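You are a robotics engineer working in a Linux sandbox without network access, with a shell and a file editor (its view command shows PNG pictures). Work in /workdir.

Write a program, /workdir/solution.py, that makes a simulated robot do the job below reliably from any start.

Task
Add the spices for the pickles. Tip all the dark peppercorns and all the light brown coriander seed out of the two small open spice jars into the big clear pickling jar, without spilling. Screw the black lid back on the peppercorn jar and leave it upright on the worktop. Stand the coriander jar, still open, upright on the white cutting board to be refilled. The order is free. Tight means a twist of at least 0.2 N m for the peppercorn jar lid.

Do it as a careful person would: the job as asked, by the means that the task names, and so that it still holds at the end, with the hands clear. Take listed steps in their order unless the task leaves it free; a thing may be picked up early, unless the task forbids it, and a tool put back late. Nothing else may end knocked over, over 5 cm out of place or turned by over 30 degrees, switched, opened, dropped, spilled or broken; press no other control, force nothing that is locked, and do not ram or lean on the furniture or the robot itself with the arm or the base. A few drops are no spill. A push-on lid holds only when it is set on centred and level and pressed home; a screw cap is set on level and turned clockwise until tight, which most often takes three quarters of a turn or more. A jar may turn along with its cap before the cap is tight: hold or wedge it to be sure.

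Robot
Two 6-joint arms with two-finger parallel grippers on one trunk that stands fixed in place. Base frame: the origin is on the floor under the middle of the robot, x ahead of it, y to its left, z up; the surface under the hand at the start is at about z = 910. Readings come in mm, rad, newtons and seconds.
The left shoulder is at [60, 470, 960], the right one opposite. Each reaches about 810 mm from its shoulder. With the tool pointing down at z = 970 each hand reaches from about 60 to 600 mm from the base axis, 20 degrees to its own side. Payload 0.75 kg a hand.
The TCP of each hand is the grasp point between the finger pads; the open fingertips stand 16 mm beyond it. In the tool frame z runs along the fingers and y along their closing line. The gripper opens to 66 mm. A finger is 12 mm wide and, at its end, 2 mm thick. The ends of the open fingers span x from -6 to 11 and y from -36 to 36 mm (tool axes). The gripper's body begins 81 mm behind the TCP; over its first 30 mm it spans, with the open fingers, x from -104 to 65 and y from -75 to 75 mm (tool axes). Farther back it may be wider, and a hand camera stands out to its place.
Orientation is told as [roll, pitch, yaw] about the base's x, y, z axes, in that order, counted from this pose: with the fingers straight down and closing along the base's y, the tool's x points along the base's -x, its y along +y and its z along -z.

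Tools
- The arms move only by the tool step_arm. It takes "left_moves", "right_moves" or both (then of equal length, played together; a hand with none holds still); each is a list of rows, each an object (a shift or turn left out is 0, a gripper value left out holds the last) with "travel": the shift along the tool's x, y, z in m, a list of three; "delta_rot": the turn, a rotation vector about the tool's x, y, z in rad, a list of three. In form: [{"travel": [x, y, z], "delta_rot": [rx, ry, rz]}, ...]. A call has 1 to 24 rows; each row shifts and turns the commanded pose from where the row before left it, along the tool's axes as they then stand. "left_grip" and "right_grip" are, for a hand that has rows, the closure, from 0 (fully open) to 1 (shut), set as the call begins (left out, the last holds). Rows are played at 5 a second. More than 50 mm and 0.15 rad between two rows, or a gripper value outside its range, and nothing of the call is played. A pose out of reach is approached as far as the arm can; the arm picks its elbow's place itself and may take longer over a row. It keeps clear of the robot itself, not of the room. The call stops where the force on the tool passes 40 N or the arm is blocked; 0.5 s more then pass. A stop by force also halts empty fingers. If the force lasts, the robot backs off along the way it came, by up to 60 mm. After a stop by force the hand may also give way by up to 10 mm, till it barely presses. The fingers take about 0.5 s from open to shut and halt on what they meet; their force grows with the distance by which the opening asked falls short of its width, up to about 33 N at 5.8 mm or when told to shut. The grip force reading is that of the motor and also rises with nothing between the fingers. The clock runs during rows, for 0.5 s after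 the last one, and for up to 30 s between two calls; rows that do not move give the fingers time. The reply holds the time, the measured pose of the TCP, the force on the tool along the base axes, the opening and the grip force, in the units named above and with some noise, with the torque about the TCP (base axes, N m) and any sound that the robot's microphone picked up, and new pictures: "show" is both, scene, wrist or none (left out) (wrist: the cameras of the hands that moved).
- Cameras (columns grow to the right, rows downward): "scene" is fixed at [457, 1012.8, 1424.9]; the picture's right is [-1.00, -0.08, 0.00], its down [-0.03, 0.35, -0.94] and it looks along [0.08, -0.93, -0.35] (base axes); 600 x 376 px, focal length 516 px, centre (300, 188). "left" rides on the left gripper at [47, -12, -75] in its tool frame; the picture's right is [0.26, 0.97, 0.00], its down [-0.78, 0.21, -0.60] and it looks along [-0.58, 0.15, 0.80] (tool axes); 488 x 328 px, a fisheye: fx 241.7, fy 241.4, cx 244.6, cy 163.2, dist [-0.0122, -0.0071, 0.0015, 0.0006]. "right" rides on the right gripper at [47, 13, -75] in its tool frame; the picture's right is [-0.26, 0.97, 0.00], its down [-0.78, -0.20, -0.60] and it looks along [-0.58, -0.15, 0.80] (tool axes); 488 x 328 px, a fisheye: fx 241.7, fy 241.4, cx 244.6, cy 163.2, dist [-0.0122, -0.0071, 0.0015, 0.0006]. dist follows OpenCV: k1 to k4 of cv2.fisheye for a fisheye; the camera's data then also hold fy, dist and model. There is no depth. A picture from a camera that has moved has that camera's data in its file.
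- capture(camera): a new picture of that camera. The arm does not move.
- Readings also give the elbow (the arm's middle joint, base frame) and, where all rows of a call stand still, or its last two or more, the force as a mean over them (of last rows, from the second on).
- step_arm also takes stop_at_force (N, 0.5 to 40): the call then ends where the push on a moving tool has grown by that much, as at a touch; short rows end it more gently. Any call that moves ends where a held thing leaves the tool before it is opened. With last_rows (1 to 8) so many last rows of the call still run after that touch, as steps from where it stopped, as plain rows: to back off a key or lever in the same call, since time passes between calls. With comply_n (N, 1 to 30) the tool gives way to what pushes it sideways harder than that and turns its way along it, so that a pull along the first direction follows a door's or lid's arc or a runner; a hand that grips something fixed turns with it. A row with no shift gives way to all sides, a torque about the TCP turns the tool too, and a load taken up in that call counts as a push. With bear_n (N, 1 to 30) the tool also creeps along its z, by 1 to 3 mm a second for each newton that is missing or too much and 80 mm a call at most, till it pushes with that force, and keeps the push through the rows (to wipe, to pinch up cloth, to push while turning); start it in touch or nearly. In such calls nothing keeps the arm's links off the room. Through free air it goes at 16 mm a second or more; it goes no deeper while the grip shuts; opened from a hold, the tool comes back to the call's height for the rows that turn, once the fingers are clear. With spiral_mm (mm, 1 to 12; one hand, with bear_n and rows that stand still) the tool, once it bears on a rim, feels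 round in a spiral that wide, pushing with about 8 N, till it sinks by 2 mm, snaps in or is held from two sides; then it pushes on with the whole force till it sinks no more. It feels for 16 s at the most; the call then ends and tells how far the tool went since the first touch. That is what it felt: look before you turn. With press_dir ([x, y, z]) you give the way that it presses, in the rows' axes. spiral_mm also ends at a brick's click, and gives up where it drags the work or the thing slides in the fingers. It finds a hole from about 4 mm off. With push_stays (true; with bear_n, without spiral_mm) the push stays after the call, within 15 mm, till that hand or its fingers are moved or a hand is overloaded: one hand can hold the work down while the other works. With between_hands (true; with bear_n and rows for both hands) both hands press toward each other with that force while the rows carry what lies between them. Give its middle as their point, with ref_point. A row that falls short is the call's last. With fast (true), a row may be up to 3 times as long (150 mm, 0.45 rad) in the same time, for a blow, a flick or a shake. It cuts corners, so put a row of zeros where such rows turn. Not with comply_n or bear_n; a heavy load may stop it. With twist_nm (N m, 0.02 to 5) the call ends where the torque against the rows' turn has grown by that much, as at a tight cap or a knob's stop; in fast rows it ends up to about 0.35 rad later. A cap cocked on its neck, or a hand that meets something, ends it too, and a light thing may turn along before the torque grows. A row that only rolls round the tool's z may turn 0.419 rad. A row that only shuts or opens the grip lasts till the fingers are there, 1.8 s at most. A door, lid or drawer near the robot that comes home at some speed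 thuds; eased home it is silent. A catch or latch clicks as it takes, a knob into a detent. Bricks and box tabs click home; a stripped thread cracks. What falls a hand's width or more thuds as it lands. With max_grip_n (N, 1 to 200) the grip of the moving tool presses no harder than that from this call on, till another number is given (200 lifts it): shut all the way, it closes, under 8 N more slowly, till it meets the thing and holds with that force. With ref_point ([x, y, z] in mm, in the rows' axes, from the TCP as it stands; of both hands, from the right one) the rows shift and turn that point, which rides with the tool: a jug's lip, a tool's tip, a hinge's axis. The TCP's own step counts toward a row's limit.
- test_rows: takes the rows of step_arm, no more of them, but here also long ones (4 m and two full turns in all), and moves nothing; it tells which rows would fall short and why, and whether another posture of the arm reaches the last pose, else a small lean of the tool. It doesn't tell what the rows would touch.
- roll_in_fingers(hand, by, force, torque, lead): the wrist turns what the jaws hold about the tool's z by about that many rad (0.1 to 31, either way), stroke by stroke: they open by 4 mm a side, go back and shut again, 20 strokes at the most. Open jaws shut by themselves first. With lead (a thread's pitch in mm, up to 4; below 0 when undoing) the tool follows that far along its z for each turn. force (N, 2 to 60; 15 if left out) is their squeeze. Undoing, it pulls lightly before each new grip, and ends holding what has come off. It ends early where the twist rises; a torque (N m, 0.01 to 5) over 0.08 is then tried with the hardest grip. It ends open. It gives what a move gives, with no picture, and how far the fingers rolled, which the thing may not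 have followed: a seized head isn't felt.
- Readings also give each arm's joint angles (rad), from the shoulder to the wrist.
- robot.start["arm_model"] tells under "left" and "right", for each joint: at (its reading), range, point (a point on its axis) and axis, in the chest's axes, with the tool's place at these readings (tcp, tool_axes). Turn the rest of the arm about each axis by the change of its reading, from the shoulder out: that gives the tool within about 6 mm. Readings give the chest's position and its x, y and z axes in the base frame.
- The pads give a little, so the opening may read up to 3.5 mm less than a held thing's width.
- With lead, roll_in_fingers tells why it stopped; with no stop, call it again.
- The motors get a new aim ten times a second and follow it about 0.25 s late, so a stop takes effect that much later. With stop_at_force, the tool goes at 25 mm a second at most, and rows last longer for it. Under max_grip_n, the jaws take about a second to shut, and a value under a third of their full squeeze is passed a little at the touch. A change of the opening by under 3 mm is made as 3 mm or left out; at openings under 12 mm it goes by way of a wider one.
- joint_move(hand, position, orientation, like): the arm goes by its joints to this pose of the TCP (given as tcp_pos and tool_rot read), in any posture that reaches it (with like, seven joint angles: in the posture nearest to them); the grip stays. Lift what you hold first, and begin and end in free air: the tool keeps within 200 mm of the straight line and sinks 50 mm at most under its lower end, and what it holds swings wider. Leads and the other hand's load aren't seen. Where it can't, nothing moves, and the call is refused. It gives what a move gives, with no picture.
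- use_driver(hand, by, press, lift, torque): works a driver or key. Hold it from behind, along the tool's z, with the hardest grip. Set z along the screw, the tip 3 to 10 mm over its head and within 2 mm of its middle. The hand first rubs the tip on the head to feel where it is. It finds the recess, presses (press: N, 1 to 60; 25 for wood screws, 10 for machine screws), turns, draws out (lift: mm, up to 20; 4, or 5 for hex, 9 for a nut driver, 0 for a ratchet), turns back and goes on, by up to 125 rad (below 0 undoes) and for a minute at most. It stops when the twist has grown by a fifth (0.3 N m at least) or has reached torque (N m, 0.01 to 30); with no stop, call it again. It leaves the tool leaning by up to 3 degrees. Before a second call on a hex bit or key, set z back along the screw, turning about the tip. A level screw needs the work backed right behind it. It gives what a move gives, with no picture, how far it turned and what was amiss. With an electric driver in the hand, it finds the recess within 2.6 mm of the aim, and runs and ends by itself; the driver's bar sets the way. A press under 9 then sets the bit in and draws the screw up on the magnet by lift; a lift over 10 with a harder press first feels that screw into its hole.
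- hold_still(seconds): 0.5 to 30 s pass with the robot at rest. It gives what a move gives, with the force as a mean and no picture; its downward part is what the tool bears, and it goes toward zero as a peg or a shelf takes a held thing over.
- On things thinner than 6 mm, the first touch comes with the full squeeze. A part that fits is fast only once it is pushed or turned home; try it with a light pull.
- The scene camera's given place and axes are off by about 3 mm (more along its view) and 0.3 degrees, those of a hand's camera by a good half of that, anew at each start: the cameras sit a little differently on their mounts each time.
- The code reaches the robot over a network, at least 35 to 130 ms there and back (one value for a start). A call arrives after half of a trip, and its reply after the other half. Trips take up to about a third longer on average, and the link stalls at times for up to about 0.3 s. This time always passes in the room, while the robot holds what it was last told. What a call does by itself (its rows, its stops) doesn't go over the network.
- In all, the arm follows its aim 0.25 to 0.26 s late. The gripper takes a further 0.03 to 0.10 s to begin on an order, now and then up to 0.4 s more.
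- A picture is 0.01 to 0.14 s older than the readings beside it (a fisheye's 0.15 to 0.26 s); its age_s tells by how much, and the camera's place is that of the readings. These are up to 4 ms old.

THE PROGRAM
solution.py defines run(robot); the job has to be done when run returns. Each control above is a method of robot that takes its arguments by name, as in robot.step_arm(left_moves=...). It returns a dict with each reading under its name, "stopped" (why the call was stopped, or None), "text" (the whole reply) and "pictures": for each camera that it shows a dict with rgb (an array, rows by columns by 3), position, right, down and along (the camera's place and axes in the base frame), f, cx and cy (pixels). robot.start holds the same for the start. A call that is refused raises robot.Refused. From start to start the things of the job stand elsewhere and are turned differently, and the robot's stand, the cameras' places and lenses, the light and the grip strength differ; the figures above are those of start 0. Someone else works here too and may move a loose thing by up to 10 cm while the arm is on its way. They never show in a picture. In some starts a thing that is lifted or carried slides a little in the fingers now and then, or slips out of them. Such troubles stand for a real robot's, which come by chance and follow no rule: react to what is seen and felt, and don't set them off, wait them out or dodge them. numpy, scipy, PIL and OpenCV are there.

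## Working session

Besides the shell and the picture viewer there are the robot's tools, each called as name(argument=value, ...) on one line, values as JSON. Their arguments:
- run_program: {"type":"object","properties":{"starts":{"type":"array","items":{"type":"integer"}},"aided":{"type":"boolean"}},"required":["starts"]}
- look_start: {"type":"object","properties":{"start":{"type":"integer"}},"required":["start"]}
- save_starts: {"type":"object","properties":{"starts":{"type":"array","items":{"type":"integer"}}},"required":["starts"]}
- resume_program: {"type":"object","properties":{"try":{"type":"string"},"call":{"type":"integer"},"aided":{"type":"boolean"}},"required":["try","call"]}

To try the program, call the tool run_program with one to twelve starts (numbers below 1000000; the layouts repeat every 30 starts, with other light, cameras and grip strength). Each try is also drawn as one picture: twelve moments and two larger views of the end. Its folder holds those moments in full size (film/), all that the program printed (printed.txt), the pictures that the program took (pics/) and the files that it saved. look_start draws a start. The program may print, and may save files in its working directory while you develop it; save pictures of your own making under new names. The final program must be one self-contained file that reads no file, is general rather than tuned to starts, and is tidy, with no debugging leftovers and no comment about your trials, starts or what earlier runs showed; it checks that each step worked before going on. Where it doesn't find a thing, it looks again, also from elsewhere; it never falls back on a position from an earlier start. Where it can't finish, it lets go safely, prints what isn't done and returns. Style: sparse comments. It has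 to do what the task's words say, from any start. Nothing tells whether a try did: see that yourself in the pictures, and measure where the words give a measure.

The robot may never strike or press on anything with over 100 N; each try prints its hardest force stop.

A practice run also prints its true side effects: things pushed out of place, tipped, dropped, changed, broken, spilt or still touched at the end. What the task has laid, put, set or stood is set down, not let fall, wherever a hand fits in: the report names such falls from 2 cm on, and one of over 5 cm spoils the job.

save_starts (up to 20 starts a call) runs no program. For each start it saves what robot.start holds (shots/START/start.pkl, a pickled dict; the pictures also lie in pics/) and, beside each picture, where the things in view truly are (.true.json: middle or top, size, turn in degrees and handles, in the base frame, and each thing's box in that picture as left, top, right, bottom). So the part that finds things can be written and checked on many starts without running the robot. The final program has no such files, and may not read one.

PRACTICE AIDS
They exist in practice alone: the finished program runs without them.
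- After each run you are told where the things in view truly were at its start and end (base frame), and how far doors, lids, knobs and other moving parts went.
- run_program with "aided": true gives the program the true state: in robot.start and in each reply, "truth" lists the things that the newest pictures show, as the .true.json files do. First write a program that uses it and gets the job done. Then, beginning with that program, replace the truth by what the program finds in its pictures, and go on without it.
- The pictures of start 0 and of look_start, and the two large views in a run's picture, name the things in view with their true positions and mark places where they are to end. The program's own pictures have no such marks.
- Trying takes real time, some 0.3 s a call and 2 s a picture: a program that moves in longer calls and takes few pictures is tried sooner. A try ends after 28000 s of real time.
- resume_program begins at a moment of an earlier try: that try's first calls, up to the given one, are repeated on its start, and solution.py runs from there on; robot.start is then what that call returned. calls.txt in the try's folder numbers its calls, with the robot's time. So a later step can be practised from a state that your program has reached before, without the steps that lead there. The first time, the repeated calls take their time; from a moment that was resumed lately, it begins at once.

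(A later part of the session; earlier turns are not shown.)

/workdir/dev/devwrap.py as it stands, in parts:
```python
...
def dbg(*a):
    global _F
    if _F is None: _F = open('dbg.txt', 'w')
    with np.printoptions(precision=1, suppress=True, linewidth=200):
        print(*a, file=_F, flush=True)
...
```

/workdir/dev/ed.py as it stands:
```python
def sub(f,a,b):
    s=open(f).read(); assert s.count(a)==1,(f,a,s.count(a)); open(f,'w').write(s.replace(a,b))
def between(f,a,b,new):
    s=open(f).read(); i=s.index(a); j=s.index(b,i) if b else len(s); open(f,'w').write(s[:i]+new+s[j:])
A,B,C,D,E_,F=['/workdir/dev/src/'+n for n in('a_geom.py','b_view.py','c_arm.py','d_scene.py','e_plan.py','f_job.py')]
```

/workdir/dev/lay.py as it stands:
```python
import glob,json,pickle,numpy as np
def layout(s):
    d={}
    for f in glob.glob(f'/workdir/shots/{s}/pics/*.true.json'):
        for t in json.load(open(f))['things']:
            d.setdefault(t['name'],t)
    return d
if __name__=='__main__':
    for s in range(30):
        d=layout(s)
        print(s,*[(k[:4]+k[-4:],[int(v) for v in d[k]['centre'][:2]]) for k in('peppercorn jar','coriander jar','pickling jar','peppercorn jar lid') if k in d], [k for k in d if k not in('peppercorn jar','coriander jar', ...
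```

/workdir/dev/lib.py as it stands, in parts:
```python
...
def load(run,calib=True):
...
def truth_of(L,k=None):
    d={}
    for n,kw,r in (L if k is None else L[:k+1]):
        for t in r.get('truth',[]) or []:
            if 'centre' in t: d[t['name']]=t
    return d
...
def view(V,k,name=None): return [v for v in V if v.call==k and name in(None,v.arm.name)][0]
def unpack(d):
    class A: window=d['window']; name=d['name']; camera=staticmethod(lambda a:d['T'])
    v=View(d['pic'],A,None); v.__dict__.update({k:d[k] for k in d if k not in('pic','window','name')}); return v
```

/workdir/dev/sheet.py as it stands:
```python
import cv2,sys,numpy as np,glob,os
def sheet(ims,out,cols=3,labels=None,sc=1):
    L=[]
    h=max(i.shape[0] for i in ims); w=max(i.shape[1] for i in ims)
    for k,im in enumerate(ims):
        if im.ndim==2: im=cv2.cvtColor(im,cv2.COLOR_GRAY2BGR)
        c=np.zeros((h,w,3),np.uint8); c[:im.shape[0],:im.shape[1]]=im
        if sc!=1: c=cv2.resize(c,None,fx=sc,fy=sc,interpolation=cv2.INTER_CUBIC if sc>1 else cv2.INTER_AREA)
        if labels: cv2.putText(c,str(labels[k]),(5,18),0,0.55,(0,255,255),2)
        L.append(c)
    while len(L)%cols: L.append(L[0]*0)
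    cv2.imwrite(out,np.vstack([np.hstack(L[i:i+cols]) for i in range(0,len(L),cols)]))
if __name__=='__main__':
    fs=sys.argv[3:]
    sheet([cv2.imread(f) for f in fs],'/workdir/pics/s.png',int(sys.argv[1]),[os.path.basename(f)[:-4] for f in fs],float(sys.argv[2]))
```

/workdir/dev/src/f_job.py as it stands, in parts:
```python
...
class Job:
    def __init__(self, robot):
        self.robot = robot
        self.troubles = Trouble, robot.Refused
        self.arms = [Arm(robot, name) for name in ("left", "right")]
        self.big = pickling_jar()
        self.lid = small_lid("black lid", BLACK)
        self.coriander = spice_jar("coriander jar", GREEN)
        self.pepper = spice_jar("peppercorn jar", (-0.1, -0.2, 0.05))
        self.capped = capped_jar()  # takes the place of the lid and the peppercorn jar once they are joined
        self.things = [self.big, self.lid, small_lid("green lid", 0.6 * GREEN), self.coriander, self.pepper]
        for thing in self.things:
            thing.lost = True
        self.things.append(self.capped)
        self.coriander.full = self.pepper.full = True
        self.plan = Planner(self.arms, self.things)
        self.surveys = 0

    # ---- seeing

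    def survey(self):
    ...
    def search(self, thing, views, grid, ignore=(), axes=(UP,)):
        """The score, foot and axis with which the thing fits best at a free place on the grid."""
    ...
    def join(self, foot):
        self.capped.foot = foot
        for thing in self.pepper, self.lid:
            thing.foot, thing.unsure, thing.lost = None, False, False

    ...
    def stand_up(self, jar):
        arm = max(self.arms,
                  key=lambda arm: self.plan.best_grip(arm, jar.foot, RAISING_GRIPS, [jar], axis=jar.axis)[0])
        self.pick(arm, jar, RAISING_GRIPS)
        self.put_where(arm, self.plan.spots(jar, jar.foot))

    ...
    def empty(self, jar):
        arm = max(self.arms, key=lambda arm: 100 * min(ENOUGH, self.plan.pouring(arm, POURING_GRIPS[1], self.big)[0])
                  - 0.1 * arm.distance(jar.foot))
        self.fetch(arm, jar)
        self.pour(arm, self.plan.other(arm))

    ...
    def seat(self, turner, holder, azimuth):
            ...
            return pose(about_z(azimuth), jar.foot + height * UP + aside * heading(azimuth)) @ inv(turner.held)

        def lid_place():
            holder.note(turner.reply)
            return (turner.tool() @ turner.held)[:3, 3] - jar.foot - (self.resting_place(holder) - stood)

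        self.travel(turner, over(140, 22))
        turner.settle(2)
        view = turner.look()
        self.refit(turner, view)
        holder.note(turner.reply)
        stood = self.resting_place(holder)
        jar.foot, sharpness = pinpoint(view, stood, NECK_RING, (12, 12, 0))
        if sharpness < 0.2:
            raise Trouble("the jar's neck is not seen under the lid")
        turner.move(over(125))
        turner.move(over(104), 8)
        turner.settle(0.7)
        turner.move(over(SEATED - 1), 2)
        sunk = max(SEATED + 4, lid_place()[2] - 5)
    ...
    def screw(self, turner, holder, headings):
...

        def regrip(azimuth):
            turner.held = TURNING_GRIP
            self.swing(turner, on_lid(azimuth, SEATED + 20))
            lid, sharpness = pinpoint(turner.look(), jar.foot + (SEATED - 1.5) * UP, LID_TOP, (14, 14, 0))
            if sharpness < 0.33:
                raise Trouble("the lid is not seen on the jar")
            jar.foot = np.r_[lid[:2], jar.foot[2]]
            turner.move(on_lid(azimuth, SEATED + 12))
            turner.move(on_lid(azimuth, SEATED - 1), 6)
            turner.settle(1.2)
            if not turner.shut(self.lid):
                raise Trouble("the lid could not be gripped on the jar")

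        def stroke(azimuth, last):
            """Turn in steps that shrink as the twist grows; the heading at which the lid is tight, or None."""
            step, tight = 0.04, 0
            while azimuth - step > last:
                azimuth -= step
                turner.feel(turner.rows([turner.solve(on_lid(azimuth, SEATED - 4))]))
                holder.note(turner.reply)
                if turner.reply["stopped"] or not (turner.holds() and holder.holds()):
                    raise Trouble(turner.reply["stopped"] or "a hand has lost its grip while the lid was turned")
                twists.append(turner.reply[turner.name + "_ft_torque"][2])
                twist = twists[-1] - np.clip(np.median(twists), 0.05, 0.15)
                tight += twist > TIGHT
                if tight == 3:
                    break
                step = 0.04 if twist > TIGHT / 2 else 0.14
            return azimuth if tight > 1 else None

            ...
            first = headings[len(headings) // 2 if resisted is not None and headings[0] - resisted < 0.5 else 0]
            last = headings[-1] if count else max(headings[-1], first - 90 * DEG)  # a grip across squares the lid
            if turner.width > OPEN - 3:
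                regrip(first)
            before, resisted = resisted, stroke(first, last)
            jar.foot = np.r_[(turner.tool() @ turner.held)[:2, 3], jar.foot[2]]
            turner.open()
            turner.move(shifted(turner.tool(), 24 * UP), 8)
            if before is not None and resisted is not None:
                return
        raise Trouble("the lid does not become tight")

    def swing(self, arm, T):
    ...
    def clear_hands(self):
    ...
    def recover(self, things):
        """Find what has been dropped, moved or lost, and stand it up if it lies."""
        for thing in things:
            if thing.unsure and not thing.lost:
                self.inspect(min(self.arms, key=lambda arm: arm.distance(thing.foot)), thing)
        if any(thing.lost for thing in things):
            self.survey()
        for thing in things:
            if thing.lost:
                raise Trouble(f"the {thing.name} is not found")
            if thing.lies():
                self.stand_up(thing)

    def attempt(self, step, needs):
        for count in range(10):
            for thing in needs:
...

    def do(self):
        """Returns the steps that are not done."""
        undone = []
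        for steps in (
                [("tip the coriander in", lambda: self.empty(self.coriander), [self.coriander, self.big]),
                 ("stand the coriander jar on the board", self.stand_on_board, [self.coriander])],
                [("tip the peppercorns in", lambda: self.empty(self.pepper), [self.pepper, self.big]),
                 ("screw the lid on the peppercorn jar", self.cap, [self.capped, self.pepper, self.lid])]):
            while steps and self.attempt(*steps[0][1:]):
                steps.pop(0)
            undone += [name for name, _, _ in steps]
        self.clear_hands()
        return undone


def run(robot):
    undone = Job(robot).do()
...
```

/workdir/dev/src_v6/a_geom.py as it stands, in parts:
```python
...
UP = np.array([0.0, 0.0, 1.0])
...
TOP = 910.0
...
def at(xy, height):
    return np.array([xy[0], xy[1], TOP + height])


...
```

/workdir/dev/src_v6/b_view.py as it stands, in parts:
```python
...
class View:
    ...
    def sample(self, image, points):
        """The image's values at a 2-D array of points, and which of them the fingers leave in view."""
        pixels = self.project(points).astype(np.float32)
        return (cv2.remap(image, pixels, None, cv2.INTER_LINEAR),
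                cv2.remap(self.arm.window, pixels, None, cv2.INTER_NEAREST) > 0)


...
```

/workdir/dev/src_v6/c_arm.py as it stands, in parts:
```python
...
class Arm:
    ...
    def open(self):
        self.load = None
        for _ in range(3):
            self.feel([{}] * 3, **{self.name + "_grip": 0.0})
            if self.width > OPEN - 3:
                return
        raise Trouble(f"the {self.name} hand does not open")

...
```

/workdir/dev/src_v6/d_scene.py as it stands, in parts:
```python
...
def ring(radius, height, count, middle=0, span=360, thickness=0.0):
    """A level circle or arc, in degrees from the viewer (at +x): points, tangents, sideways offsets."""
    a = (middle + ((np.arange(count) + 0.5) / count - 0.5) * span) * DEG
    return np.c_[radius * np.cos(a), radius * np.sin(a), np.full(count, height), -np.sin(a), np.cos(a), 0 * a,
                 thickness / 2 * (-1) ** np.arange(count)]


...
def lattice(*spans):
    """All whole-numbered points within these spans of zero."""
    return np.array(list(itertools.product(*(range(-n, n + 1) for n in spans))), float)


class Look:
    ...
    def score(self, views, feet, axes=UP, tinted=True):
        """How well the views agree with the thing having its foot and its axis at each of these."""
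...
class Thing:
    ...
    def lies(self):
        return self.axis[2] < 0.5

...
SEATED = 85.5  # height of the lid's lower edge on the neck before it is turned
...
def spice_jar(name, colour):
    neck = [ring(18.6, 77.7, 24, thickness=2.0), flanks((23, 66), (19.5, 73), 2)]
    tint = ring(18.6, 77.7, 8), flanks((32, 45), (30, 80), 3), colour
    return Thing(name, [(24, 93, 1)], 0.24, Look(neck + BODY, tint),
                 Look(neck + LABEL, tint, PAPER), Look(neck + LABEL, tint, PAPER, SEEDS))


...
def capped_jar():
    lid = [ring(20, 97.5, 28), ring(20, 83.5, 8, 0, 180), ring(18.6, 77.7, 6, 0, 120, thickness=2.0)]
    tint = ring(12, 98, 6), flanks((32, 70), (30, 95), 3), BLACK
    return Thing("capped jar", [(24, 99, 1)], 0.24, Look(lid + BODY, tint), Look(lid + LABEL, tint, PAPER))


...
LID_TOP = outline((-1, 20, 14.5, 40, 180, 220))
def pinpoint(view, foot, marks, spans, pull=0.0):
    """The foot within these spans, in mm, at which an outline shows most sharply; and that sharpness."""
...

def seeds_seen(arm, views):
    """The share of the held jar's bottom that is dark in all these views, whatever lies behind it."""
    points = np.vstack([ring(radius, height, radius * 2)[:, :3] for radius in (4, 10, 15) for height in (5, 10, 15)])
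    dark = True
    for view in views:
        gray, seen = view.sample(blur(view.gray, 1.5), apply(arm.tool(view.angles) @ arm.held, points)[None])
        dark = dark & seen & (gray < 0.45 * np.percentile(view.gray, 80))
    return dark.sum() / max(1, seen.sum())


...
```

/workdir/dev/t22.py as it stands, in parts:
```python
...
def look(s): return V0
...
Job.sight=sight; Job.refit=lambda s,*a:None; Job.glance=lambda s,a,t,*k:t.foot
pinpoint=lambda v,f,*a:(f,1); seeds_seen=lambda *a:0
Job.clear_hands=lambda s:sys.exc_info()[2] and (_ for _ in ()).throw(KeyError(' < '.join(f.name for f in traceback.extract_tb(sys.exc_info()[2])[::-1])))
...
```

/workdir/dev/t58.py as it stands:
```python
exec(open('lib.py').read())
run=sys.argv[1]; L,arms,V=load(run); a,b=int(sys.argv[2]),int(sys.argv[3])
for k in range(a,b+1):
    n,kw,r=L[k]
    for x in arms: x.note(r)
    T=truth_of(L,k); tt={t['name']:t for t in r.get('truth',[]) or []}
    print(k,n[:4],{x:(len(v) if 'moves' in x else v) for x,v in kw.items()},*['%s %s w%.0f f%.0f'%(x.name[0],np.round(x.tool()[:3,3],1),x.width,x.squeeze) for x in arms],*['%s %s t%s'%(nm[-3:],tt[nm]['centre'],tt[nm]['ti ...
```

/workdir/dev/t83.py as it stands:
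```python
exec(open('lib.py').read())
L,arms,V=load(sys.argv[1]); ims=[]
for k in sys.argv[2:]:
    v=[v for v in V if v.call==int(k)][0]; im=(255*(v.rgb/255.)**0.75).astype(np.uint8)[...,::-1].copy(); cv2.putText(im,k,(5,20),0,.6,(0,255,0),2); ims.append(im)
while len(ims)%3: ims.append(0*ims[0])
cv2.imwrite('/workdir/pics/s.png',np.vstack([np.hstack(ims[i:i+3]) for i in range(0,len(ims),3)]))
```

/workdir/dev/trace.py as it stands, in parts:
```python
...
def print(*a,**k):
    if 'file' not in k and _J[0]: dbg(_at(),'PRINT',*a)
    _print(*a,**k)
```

View /workdir/pics/s.png

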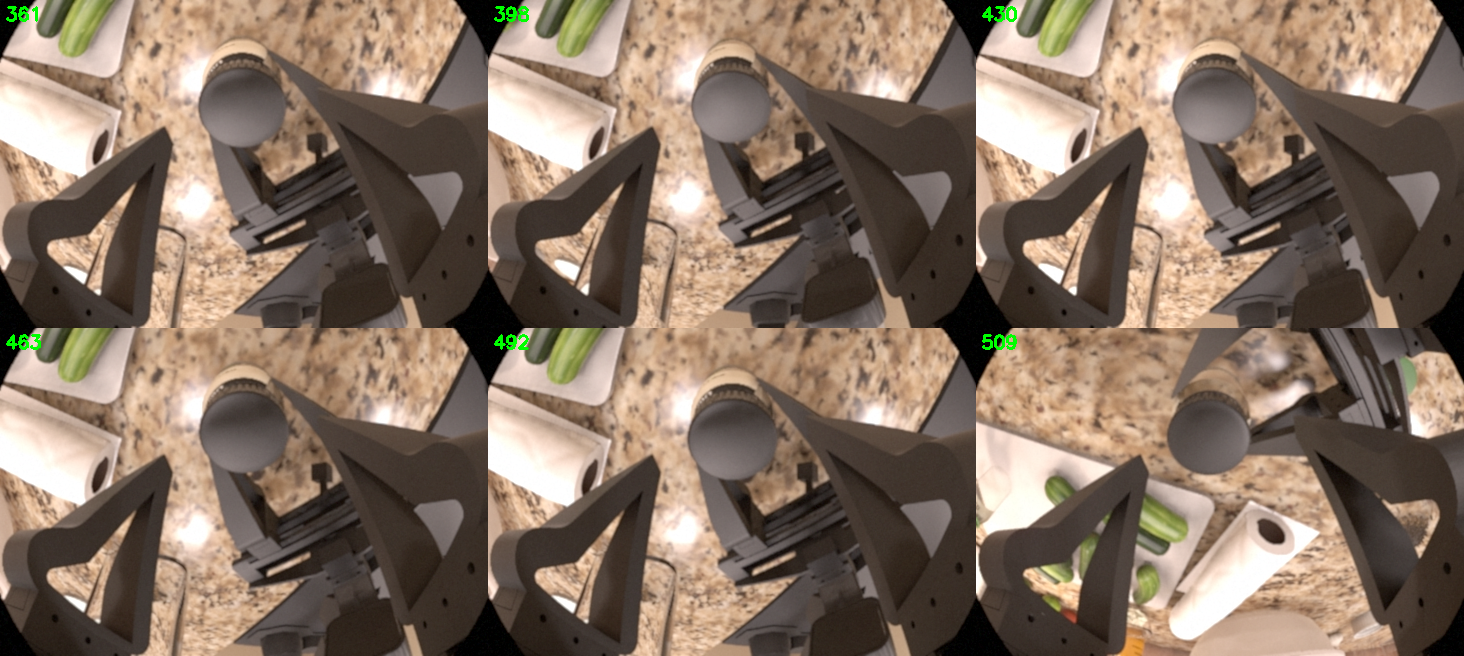

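```bash
cd /workdir/dev; cat > t96.py <<'E'
exec(open('lib.py').read())
import re
run=sys.argv[1]; L,arms,V=load(run); out=[]
for l in open(f'/workdir/runs/{run}/dbg.txt'):
    m=re.search(r'(\d+) \d+s\s+pin (top|ring) ([-\d.]+) \[(.*?)\] err \[(.*?)\] z (\d+)',l)
    if not m: continue
    k=int(m[1]); v=view(V,k); t=truth_of(L,k)['peppercorn jar lid' if m[2]=='top' else 'peppercorn jar']
    foot=at(np.array(t['centre'][:2])+np.array(m[5].split(),float),0)
    out.append(dict(run=run,call=k,kind=m[2],sharp=float(m[3]),shift=np.array(m[4].split(),float),pic=L[k][2]['pictures'][v.arm.name],window=v.arm.window,name=v.arm.name,T=v.T,foot=foot))
pickle.dump(out,open(f'/tmp/top_{run}.pkl','wb'))
E
export OMP_NUM_THREADS=1; ls ../runs | grep -E '^0(2[89]|3[0-3])' | xargs -P2 -n1 python3 t96.py 2>&1 | tail -5 | cut -c1-300
cat > t97.py <<'E'
exec(open('lib.py').read())
D=[d for f in sorted(glob.glob('/tmp/top_*.pkl')) for d in pickle.load(open(f,'rb'))]
cap,pep=capped_jar(),spice_jar('p',(-0.1,-0.2,0.05)); R={'top':[],'ring':[]}
for d in D:
    v=unpack({k:d[k] for k in ('pic','window','name','T')}); f=d['foot']
    lid,s=pinpoint(v,f+(SEATED-1.5)*UP,LID_TOP,(14,14,0))
    pts=lid+np.vstack([ring(r,14.5,2*r)[:,:3] for r in(4,9,14)])
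    c=v.sample(v.colour,pts[None])[0][0]; 
    blue=np.median(c[:,2]-c[:,0])-np.median((v.colour[...,2]-v.colour[...,0])[v.arm.window>0])
    g=np.r_[lid[:2],TOP]+lattice(2,2,0)*2
    R[d['kind']].append([s,blue,cap.standing.score([v],g).max(),pep.standing.score([v],g).max(),c[:,0].std()])
for k,r in R.items():
    r=np.array(r); r=np.c_[r,r[:,2]-r[:,3]]; print(k,len(r)); print(np.percentile(r,[0,2,10,50,90,98,100],axis=0))
E
python3 t97.py
```

```text
top 198
[[ 0.31  0.09  0.2   0.1   0.08 -0.02]
 [ 0.33  0.1   0.3   0.19  0.1   0.09]
 [ 0.54  0.12  0.34  0.2   0.11  0.12]
 [ 0.74  0.16  0.4   0.24  0.13  0.16]
 [ 0.88  0.25  0.43  0.26  0.23  0.19]
 [ 0.92  0.28  0.45  0.27  0.27  0.21]
 [ 0.97  0.31  0.46  0.28  0.3   0.22]]
ring 71
[[ 0.28 -0.23  0.13  0.16  0.19 -0.16]
 [ 0.29 -0.22  0.16  0.21  0.2  -0.14]
 [ 0.33 -0.2   0.2   0.27  0.21 -0.12]
 [ 0.42 -0.17  0.25  0.32  0.28 -0.07]
 [ 0.51 -0.11  0.29  0.36  0.39 -0.03]
 [ 0.52 -0.07  0.3   0.38  0.41  0.01]
 [ 0.58 -0.03  0.31  0.39  0.46  0.03]]
```

```bash
cd /workdir/dev; python3 - <<'E'
from ed import *
sub(D,'''def seeds_seen(arm, views):''','''def greyness(view, foot):
    """How much less brown than the rest of the picture it is where a lid with this foot has its top."""
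    cold = view.colour[..., 2] - view.colour[..., 0]
    top = view.sample(cold, foot + 14.5 * UP + 3.5 * lattice(3, 3, 0)[None])[0]
    return np.median(top) - np.median(cold[view.arm.window > 0])


def seeds_seen(arm, views):''')
sub(F,'''            lid, sharpness = pinpoint(turner.look(), jar.foot + (SEATED - 1.5) * UP, LID_TOP, (14, 14, 0))
            if sharpness < 0.33:
''','''            view = turner.look()
            lid, sharpness = pinpoint(view, jar.foot + (SEATED - 1.5) * UP, LID_TOP, (14, 14, 0))
            if sharpness < 0.2 or greyness(view, lid) < 0.03:
''')
E
cat > t97.py <<'E'
exec(open('lib.py').read())
D=[d for f in sorted(glob.glob('/tmp/top_*.pkl')) for d in pickle.load(open(f,'rb'))]
R={'top':[],'ring':[]}
for d in D:
    v=unpack({k:d[k] for k in ('pic','window','name','T')}); f=d['foot']
    lid,s=pinpoint(v,f+(SEATED-1.5)*UP,LID_TOP,(14,14,0))
    R[d['kind']].append([s,greyness(v,lid),np.linalg.norm(d['shift'])])
for k,r in R.items():
    r=np.array(r); print(k,len(r)); print(np.percentile(r,[0,2,10,50,90,98,100],axis=0))
E
export OMP_NUM_THREADS=1; python3 t97.py; sed -i 's/^pinpoint=lambda v,f,\*a:(f,1); seeds_seen=lambda \*a:0/pinpoint=lambda v,f,*a:(f,1); seeds_seen=lambda *a:0; greyness=lambda *a:1/' t22.py;  grep -v settled ../runs/033_start263/dbg.txt | cut -c1-170 | sed -n 8,110p
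```

```text
top 198
[[0.31 0.09 0.  ]
 [0.33 0.1  0.22]
 [0.54 0.12 0.37]
 [0.74 0.16 1.2 ]
 [0.88 0.25 2.58]
 [0.92 0.27 3.3 ]
 [0.97 0.31 4.49]]
ring 71
[[ 0.28 -0.25  0.28]
 [ 0.29 -0.24  0.39]
 [ 0.33 -0.23  0.85]
 [ 0.42 -0.18  1.97]
 [ 0.51 -0.13  3.76]
 [ 0.52 -0.1   6.21]
 [ 0.58 -0.09  8.14]]
40 88s    search peppercorn jar 18 140 0.22 [386.9 291.6 910. ]  err [ 9.9 -5.4] 
40 88s > empty coriander jar
40 88s > take right coriander jar 
40 88s > park left
40 88s > inspect right coriander jar
42 120s    search coriander jar 1 12 0.36 [522.1  50.6 910. ]  err [ 5.1 -7.4] 
48 130s    glance coriander jar [0. 0. 0.] err [ 5.1 -7.4]
52 135s    glance coriander jar [ 0.5 -0.8  0. ] err [ 5.6 -8.2]
54 138s > put right [328. -72. 910.]
57 147s    refit coriander jar 0.14 foot [4.7 0.  1.7] 0.0 err [ 4.3 -6.5 -5.2] tilt 2/3 w 45.4
64 157s    glance coriander jar [0. 0. 0.] err [ 4. -6.]
64 157s > take left coriander jar 
64 157s > park right
66 164s > inspect left coriander jar
68 169s    search coriander jar 1 12 0.33 [333.1 -76.6 910. ]  err [  9.1 -10.6] 
72 177s    glance coriander jar [0.6 0.8 0. ] err [ 9.7 -9.8]
75 181s    glance coriander jar [0.6 0.8 0. ] err [ 9.7 -9.8]
77 184s > pour left right
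77 184s > inspect right pickling jar 
79 189s    search pickling jar 1 6 0.18 [508.8 164.  910. ]  err [ 8.8 -8. ] 
79 189s    search pickling jar 1 110 0.18 [508.8 164.  910. ]  err [ 8.8 -8. ] 
83 201s    refit coriander jar 0.15 foot [-2.7  0.  -1.4] 0.0 err [15.4 -6.6  2.1] tilt 60/60 w 43.4
84 202s    search pickling jar 1 6 0.19 [510.7 166.6 910. ]  err [10.7 -5.4] 
84 202s    search pickling jar 1 110 0.19 [510.7 166.6 910. ]  err [10.7 -5.4] 
94 221s    refit coriander jar 0.10 foot [-0.9  0.  -0.5] 0.0 err [11.2 -9.4 -8.9] tilt 149/149 w 43.4
98 228s    seeds 0.00
98 228s > park right
99 233s > stand_on_board
99 233s > put left [328. -72. 910.]
102 242s    refit coriander jar 0.12 foot [0. 0. 0.] 0.0 err [ 13.8 -13.2   6. ] tilt 1/4 w 42.2
111 254s    glance coriander jar [-0.5 -0.9  0. ] err [12.5 -9.9]
111 254s > take right coriander jar 
111 254s > park left
113 262s > inspect right coriander jar
115 267s    search coriander jar 1 12 0.28 [318.4 -69.6 910. ]  err [ 3.4 -6.6] 
119 275s    glance coriander jar [1.  0.1 0. ] err [ 4.4 -6.5]
124 281s    glance coriander jar [0. 0. 0.] err [ 3.4 -6.6]
126 284s > put right [ 648. -368.  920.]
127 287s    FEEL right  stopped in row 7 (right hand): the held thing left the tool; the commanded pose is now the ['heard: thud'] F [3.3, 0.4, 0.9] Mz -0.01 -0.16 tcp [ 
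127 287s PRINT Trouble: stopped in row 7 (right hand): the held thing left the tool; the commanded pose is now the measured one
129 289s > release left
129 289s > park left
129 289s > release right
131 292s > park right
132 297s > inspect right coriander jar
138 311s    search coriander jar 3 112 0.20 [395.9 -77.5 910. ]  err [-61.1  50.5] tilt 90
138 311s    search coriander jar 3 112 0.42 [ 429.4 -102.   934. ] LYING err [ 4.7 -7.5] tilt 90
138 311s PRINT Trouble: the coriander jar has fallen over
140 320s > release left
140 320s > park left
140 320s > release right
140 320s > park right
141 324s > stand_up coriander jar
141 324s > take right coriander jar 
141 324s > park left
141 324s > inspect right coriander jar
147 338s    search coriander jar 3 112 0.20 [406.9 -78.1 910. ]  err [-50.1  49.9] tilt 90
147 338s    search coriander jar 3 112 0.38 [ 429.5 -102.1  934. ] LYING err [ 4.8 -7.6] tilt 90
150 352s    glance coriander jar [-3.8  1.5  0. ] err [ 1. -6.]
155 359s    FEEL right  stopped in row 4 (right hand): the held thing left the tool; the commanded pose is now the [] F [-0.9, -0.6, -0.7] Mz -0.01 -0.05 tcp [ 467.2 -148
155 359s PRINT Trouble: stopped in row 4 (right hand): the held thing left the tool; the commanded pose is now the measured one
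157 361s > release left
157 361s > park left
157 361s > release right
159 364s > park right
160 369s > inspect right coriander jar
166 380s    search coriander jar 3 112 0.19 [ 530.2 -156.7  910. ]  err [ 52.2 -45.7] tilt 90
166 380s    search coriander jar 3 112 0.36 [453.2 -83.3 934. ] LYING err [ 7.5 -5.7] tilt 90
166 380s PRINT Trouble: the coriander jar has fallen over
168 391s > release left
168 391s > park left
168 391s > release right
168 391s > park right
169 395s > stand_up coriander jar
169 395s > take right coriander jar 
169 395s > park left
169 395s > inspect right coriander jar
175 407s    search coriander jar 3 112 0.14 [ 628.6 -203.4  910. ]  err [150.6 -92.4] tilt 90
175 407s    search coriander jar 3 112 0.38 [456.8 -81.4 934. ] LYING err [ 7.4 -7.1] tilt 90
178 417s    glance coriander jar [-4.   1.9  0. ] err [ 3.3 -5.2]
185 426s > put right [456. -72. 910.]
188 436s    refit coriander jar 0.16 foot [-2.   0.  -0.2] 0.0 err [ 3.3 -8.3 -1. ] tilt 1/5 w 47.8
196 446s    glance coriander jar [ 5.3 -2.9  0. ] err [ 3.3 -8.9]
196 446s > stand_on_board
196 446s > take right coriander jar 
196 446s > park left
196 446s > inspect right coriander jar
199 455s    search coriander jar 1 12 0.31 [463.2 -73.7 910. ]  err [ 5.2 -7.7] 
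204 465s    glance coriander jar [-0.8  0.6  0. ] err [ 4.4 -7.1]
209 471s    glance coriander jar [-0.8  0.6  0. ] err [ 4.4 -7.1]
211 474s > put right [ 648. -368.  920.]
213 478s    refit coriander jar 0.11 foot [-1.9  0.  -0.7] 0.0 err [ 2.6 -7.5  1.9] tilt 1/2 w 44.3
220 488s    glance coriander jar [ 0.6 -0.8  0. ] err [ 2.6 -7.8]
220 488s > empty peppercorn jar
220 488s > take left peppercorn jar 
220 488s > park right
222 495s > inspect left peppercorn jar
224 498s    search peppercorn jar 1 12 0.31 [384.9 292.  910. ]  err [ 7.9 -5. ] 
229 508s    glance peppercorn jar [2.5 1.6 0. ] err [10.4 -3.4]
234 514s    glance peppercorn jar [1.7 1.1 0. ] err [ 9.6 -3.9]
236 517s > pour left right
236 517s > inspect right pickling jar 
238 522s    search pickling jar 1 6 0.17 [506.1 161.  910. ]  err [  6.1 -11. ] 
```

```bash
cd /workdir/dev; export OMP_NUM_THREADS=1; python3 t58.py 033_start263 148 157 | cut -c1-200; python3 t83.py 033_start263 147 150 162 175 178 188
```

```text
148 step {'right_moves': 22} l [ 310.8  458.2 1165.3] w66 f0 r [ 465.  -164.1  999.6] w66 f0
149 step {'right_moves': 3} l [ 310.8  458.2 1165.3] w66 f0 r [ 464.7 -165.  1008.5] w66 f0
150 step {'right_moves': 1, 'show': 'wrist'} l [ 310.9  458.2 1165.3] w66 f0 r [ 464.4 -165.  1009. ] w66 f0 jar [377.0, 297.0, 956.0] t0
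151 step {'right_moves': 1} l [ 310.9  458.2 1165.3] w66 f0 r [ 462.2 -159.4 1001.6] w66 f0
152 step {'right_moves': 6} l [ 310.9  458.2 1165.3] w66 f0 r [ 468.6 -146.7  948.8] w66 f0
153 step {'right_moves': 3} l [ 310.9  458.2 1165.3] w66 f0 r [ 468.2 -147.7  942.6] w66 f0
154 step {'right_moves': 3, 'right_grip': 1.0} l [ 310.9  458.2 1165.3] w66 f0 r [ 467.9 -147.3  942.1] w46 f33
155 step {'right_moves': 4} l [ 310.9  458.2 1165.3] w66 f0 r [ 467.2 -148.7  972.6] w0 f26
156 hold {'seconds': 0.5} l [ 310.9  458.2 1165.3] w66 f0 r [ 467.2 -148.7  972.6] w0 f26
157 hold {'seconds': 0.5} l [ 310.9  458.2 1165.3] w66 f0 r [ 467.2 -148.7  972.6] w0 f26
```

View /workdir/pics/s.png

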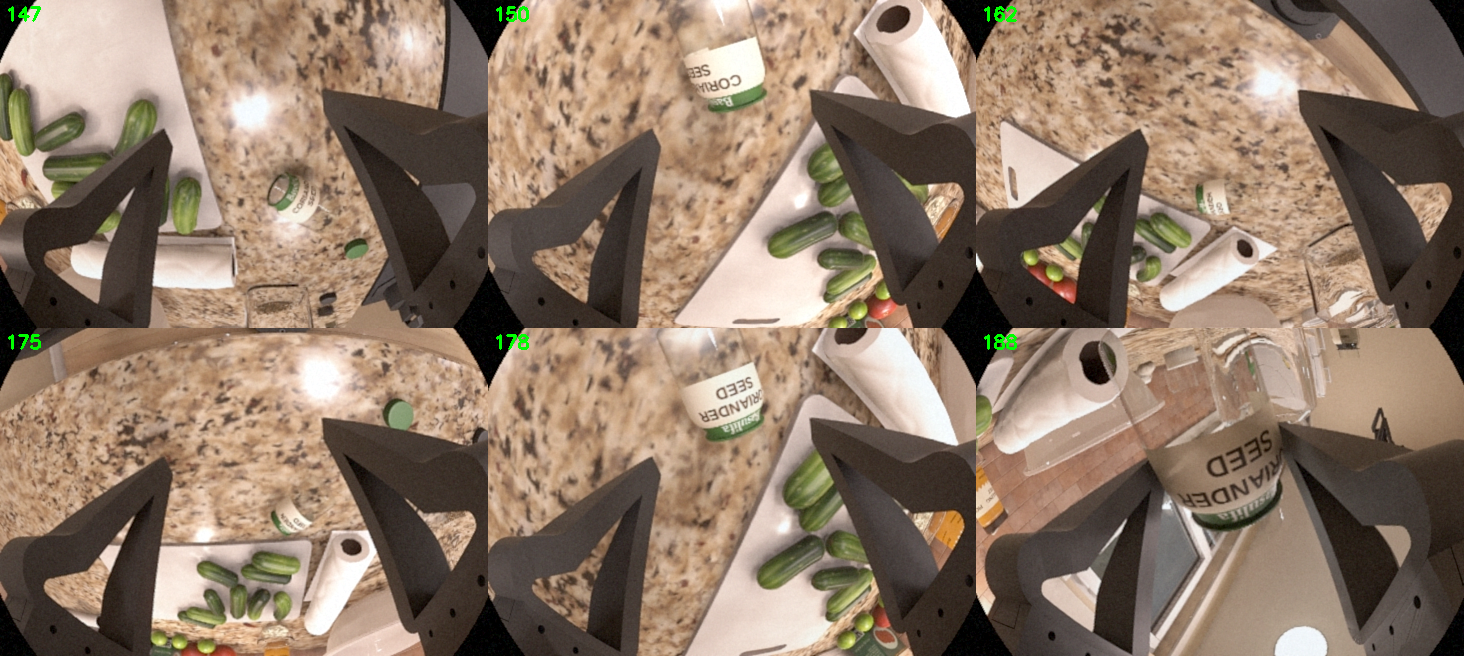

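```bash
cd /workdir/dev; cat > t98.py <<'E'
import pickle,sys,numpy as np
run=sys.argv[1]; L=pickle.load(open(f'/workdir/runs/{run}/log.pkl','rb')); last={}; touched=0
for k,(n,kw,r) in enumerate(L):
    if min(r['left_gripper_width'],r['right_gripper_width'])<60 and False: touched=k
    for t in r.get('truth',[]) or []:
        if t['name'] in('coriander jar','peppercorn jar','pickling jar','peppercorn jar lid','coriander jar lid') and 'centre' in t:
            c=np.array(t['centre'])
            if t['name'] in last:
                j,p=last[t['name']]
                if np.linalg.norm(c-p)>20:
                    near=any(L[i][2][h+'_gripper_width']<60 and min(np.linalg.norm(L[i][2][h+'_tcp_pos']-q) for q in(p,c))<110 for i in range(j,k+1) for h in('left','right'))
                    if not near: print(run,t['name'],j,k,p,c,'t',t['tilt'])
            last[t['name']]=(k,c)
E
ls ../runs | grep -E '^0(2[2-689]|3[0-3])' | xargs -P2 -n1 python3 t98.py 2>&1 | cut -c1-150 | head -50; cat t66.py
```

```text
022_start10 coriander jar 116 117 [360.  -9. 956.] [412.  -6. 956.] t 0
022_start14 coriander jar 133 134 [532. 259. 957.] [498. 326. 956.] t 0
022_start5 peppercorn jar 135 136 [362. 143. 956.] [418. 154. 956.] t 0
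022_start5 peppercorn jar 136 137 [418. 154. 956.] [454. 162. 956.] t 0
022_start9 peppercorn jar 131 132 [248. 116. 956.] [273.  58. 956.] t 0
024_start0 coriander jar 297 298 [ 401. -189.  934.] [ 390. -214.  934.] t 90
025_start12 peppercorn jar 249 250 [327.  54. 956.] [381.  94. 956.] t 0
028_start147 peppercorn jar 143 144 [368.  78. 956.] [394.  14. 957.] t 0
029_start143 peppercorn jar 255 256 [321. 156. 956.] [376. 181. 956.] t 0
029_start153 peppercorn jar 133 134 [326. 228. 956.] [335. 286. 956.] t 0
029_start163 peppercorn jar 141 142 [256.  92. 956.] [255. 151. 957.] t 0
029_start163 peppercorn jar 142 143 [255. 151. 957.] [255. 172. 956.] t 0
029_start165 peppercorn jar 136 137 [249. 102. 956.] [287. 167. 956.] t 0
030_start176 peppercorn jar 131 132 [344. 138. 956.] [352. 215. 956.] t 0
030_start181 peppercorn jar 156 157 [312. 247. 956.] [334. 196. 956.] t 0
030_start181 peppercorn jar 157 158 [334. 196. 956.] [347. 163. 956.] t 0
030_start185 peppercorn jar 137 138 [364. 177. 956.] [395. 114. 957.] t 1
030_start188 peppercorn jar 163 164 [265. 265. 956.] [300. 277. 957.] t 44
030_start188 peppercorn jar 164 165 [300. 277. 957.] [271. 266. 934.] t 90
030_start233 coriander jar 110 111 [331. -76. 956.] [ 347. -141.  956.] t 0
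032_start211 peppercorn jar 210 211 [319. 249. 956.] [353. 284. 957.] t 0
032_start211 peppercorn jar 211 212 [353. 284. 957.] [387. 318. 956.] t 0
032_start212 coriander jar 152 153 [ 412. -210.  956.] [ 386. -250.  956.] t 0
032_start212 coriander jar 153 154 [ 386. -250.  956.] [ 364. -284.  956.] t 0
032_start220 coriander jar 170 171 [427.  16. 956.] [378.  63. 956.] t 0
032_start224 peppercorn jar 190 191 [328. 239. 956.] [370. 296. 956.] t 0
032_start237 peppercorn jar 199 200 [358.  54. 956.] [353.   2. 957.] t 0
032_start237 peppercorn jar 202 203 [353.   2. 956.] [380.  -5. 957.] t 0
032_start238 peppercorn jar 226 227 [317.  98. 956.] [374. 114. 956.] t 0
033_start254 coriander jar 89 90 [328.  43. 956.] [368.  82. 956.] t 0
import pickle,sys,glob,cv2,numpy as np
from sheet import sheet
ims=[]
for d in sorted(glob.glob('/workdir/runs/%s*'%sys.argv[1]))[:int(sys.argv[2])]:
    L=pickle.load(open(d+'/log.pkl','rb'))
    for l in open(d+'/dbg.txt'):
        if 'seeds' in l:
            c=int(l.split()[0]); k=[i for i in range(c) if L[i][2].get('pictures')][-1]
            im=list(L[k][2]['pictures'].values())[0]['rgb'][:230,130:360,2::-1]; im=(255*(im/255.)**.7).astype(np.uint8).copy(); cv2.putText(im,d.split('start')[1],(2,220),0,.6,(0,255,255),2); ims.append(im)
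    del L
sheet(ims,'/workdir/pics/s.png',6)
```

```bash
cd /workdir/dev; python3 t66.py 033 12; grep -h "seeds" ../runs/03[0-3]*/dbg.txt | awk '{print $4}' | sort | uniq -c
```

```text
     74 0.00
     12 0.01
      3 0.02
      4 0.03
      2 0.04
```

View /workdir/pics/s.png

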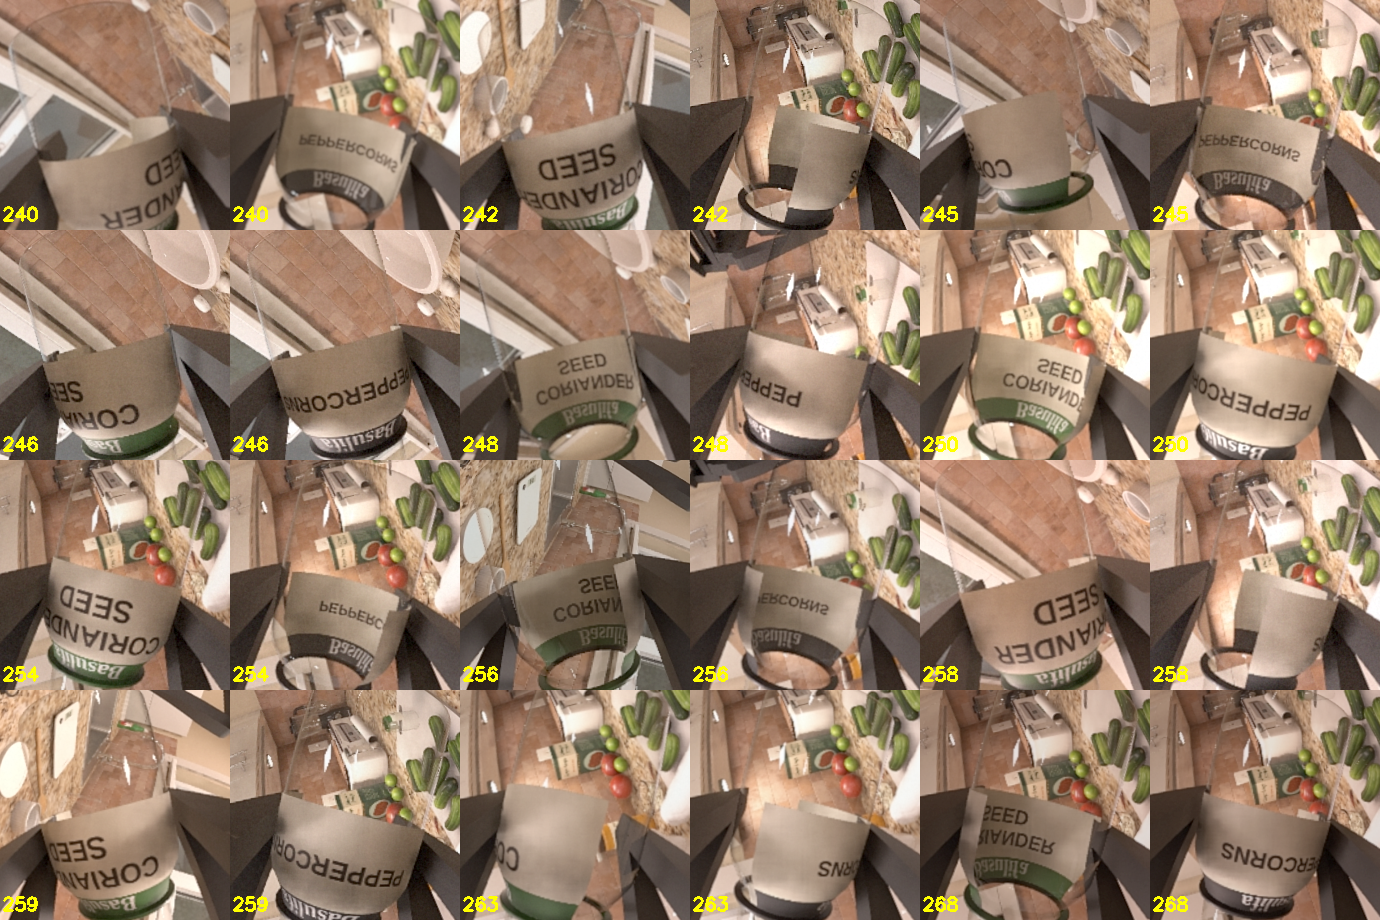

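```bash
cd /workdir/dev; python3 - <<'E'
from ed import *
sub(F,"        self.troubles = Trouble, robot.Refused\n","        self.troubles = Trouble, robot.Refused, ValueError, LookupError, cv2.error  # the last: nothing seen to work on\n")
sub(F,"        self.surveys = 0\n\n","        self.surveys = 0\n        self.undone = []\n\n")
sub(F,"""            if before is not None and resisted is not None:
                return
""","""            if before is not None and resisted is not None:
                print(f"The lid holds a twist of {twists[-1] - free_twist():.2f} N m.")
                return
""")
sub(F,"""                twist = twists[-1] - np.clip(np.median(twists), 0.05, 0.15)
""","""                twist = twists[-1] - free_twist()
""")
sub(F,"""        def regrip(azimuth):
""","""        def free_twist():
            return np.clip(np.median(twists), 0.05, 0.15)

        def regrip(azimuth):
""")
sub(F,"""            if thing.lies():
                self.stand_up(thing)
""","""            if thing.lies():
                if thing.full:
                    self.undone.append(f"keep all seed in the {thing.name}, which fell over")
                self.stand_up(thing)
""")
between(F,"    def do(self):",None,'''    def do(self):
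        for steps in (
                [("tip the coriander in", lambda: self.empty(self.coriander), [self.coriander, self.big]),
                 ("stand the coriander jar on the board", self.stand_on_board, [self.coriander])],
                [("tip the peppercorns in", lambda: self.empty(self.pepper), [self.pepper, self.big]),
                 ("screw the lid on the peppercorn jar", self.cap, [self.capped, self.pepper, self.lid])]):
            while steps and self.attempt(*steps[0][1:]):
                steps.pop(0)
            self.undone += [name for name, _, _ in steps]
        self.clear_hands()
        print("Not done: " + "; ".join(dict.fromkeys(self.undone)) + "." if self.undone else "All done.")


def run(robot):
    Job(robot).do()
''')
E
cat src/[a-y]_*.py > /tmp/final.py; awk 'length>120{print FILENAME": "FNR}' /tmp/final.py; python3 -m pyflakes /tmp/final.py 2>&1 | head; python3 - <<'E'
import ast,re,collections
s=open('/tmp/final.py').read(); t=ast.parse(s)
names=[n.name for n in ast.walk(t) if isinstance(n,(ast.FunctionDef,ast.ClassDef))]+[x.id for n in t.body if isinstance(n,ast.Assign) for tt in n.targets for x in ast.walk(tt) if isinstance(x,ast.Name)]
for n in set(names):
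    if len(re.findall(r'\b'+n+r'\b',s))<2: print('unused',n)
attrs=collections.Counter(n.attr for n in ast.walk(t) if isinstance(n,ast.Attribute) and isinstance(n.ctx,ast.Load))
for n in ast.walk(t):
    if isinstance(n,ast.Attribute) and isinstance(n.ctx,ast.Store) and not attrs[n.attr]: print('unused attr',n.attr)
for f in ast.walk(t):
    if isinstance(f,ast.FunctionDef):
        loads={n.id for n in ast.walk(f) if isinstance(n,ast.Name) and isinstance(n.ctx,ast.Load)}
        for n in ast.walk(f):
            if isinstance(n,ast.Name) and isinstance(n.ctx,ast.Store) and n.id not in loads and n.id!='_': print('unused local',f.name,n.id)
        for a in f.args.args:
            if a.arg not in loads and a.arg!='self': print('unused arg',f.name,a.arg)
print(sum('#' in l for l in s.split('\n')),len(s.split('\n')))
E
grep -n '#' /tmp/final.py | cut -c1-160
```

```text
python3.13: No module named pyflakes
32 1622
25:# ---------------------------------------------------------------- geometry
144:# ---------------------------------------------------------------- pictures
265:# ---------------------------------------------------------------- calibration
267:ERROR_SPREAD = np.r_[np.array([2, 1, 1, 5, 2, 4]) * DEG,        # joint zeros
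268:                     5, 5, 12, np.array([0.5, 0.5, 0.1]) * DEG,  # place of the arm's foot
269:                     2, 2, 2, np.full(3, 0.25 * DEG)]            # camera on its mount
368:# ---------------------------------------------------------------- one arm
370:DROOP = np.array([0, 13, -4, 0, 5, 0]) / 1000   # how far each joint rests from its aim, rad
371:STICK = np.array([2.5, 13, 6, 3, 4, 3]) / 1000  # and how far friction holds it back
374:HAND = np.array(                                # balls that cover the open hand: tool x, y, z, radius
545:# ---------------------------------------------------------------- the things
632:SEATED = 85.5  # height of the lid's lower edge on the neck before it is turned
660:    bulk = [(80, 150, 0.25), (59, 190, 1)]  # its body is square: only the corners reach the outer drum
769:# ---------------------------------------------------------------- planning
771:APPROACH = 70.0  # the straight way in to a grip
773:ENOUGH = 9.0     # margins are mm of clearance or hundredths of a rad of joint travel, whichever is less
774:TIGHTEST = -5.0  # where nothing else is possible: the drums and the clutter are drawn generously
822:        self.blocked = []  # places where a thing could not be set down
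982:# ---------------------------------------------------------------- the job
984:SURVEY = [  # x, y to the arm's side, z, azimuth inward, dip, roll
988:TIGHT = 0.26  # N m beyond the twist of a freely turning lid
990:PUT_ERROR = 6.0  # how far a thing may come to stand from where it was to be put
1000:        self.troubles = Trouble, robot.Refused, ValueError, LookupError, cv2.error  # the last: nothing seen to work on
1006:        self.capped = capped_jar()  # takes the place of the lid and the peppercorn jar once they are joined
1016:    # ---- seeing
1182:    # ---- moving things
1309:    # ---- the steps
1445:        def over(height, aside=1.5):  # seen from one side, the lid seems that much farther off than it is
1473:            if lid_place()[2] > before + 0.4 * LIFT:  # else the thread has caught it after all
1521:            last = headings[-1] if count else max(headings[-1], first - 90 * DEG)  # a grip across squares the lid
1540:    # ---- when something goes wrong
1554:        if thing and thing is not self.lid and arm.squeeze > 8 and 28 < arm.width < 40:  # caught by its neck
```

```bash
cd /workdir/dev; python3 - <<'E'
from ed import *
sub(F,"cv2.error  # the last: nothing seen to work on","cv2.error")
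E
export OMP_NUM_THREADS=1; (python3 t22.py 3 10 > /tmp/a.txt 2>&1 &  python3 t86.py 4 > /tmp/b.txt 2>&1; wait); cat /tmp/a.txt /tmp/b.txt | cut -c1-200 | tail -12; cat src/[a-y]_*.py > ../solution.py; python3 -m py_compile ../solution.py; cp ../solution.py final_v1.py; grep -n -i -E "truth|dbg|pickle\.|open\(" ../solution.py | head
```

```text
The lid holds a twist of 0.55 N m.
All done.
3 cpu5 t291 r:cor20/m30 ->(632,-472) l:pep20/m30 ->(408,200) l:bla118/m22 ->(504,216) r:pep5/m21 l:bla90/m27 l-stroke19
The lid holds a twist of 0.55 N m.
All done.
10 cpu4 t361 r:cor20/m30 ->(360,-8) l:cor20/m22 ->(360,-8) r:cor34/m22 ->(680,-472) l:pep20/m30 ->(392,216) l:bla118/m16 ->(488,232) r:pep5/m26 l:bla90/m25 l-stroke19
4 cor False [ 472. -209.] 29 big [516.  13.] r:g3/m24 ->(440,-232)
532:    def open(self):
1237:                arm.open()
1248:        arm.open()
1526:            turner.open()
```

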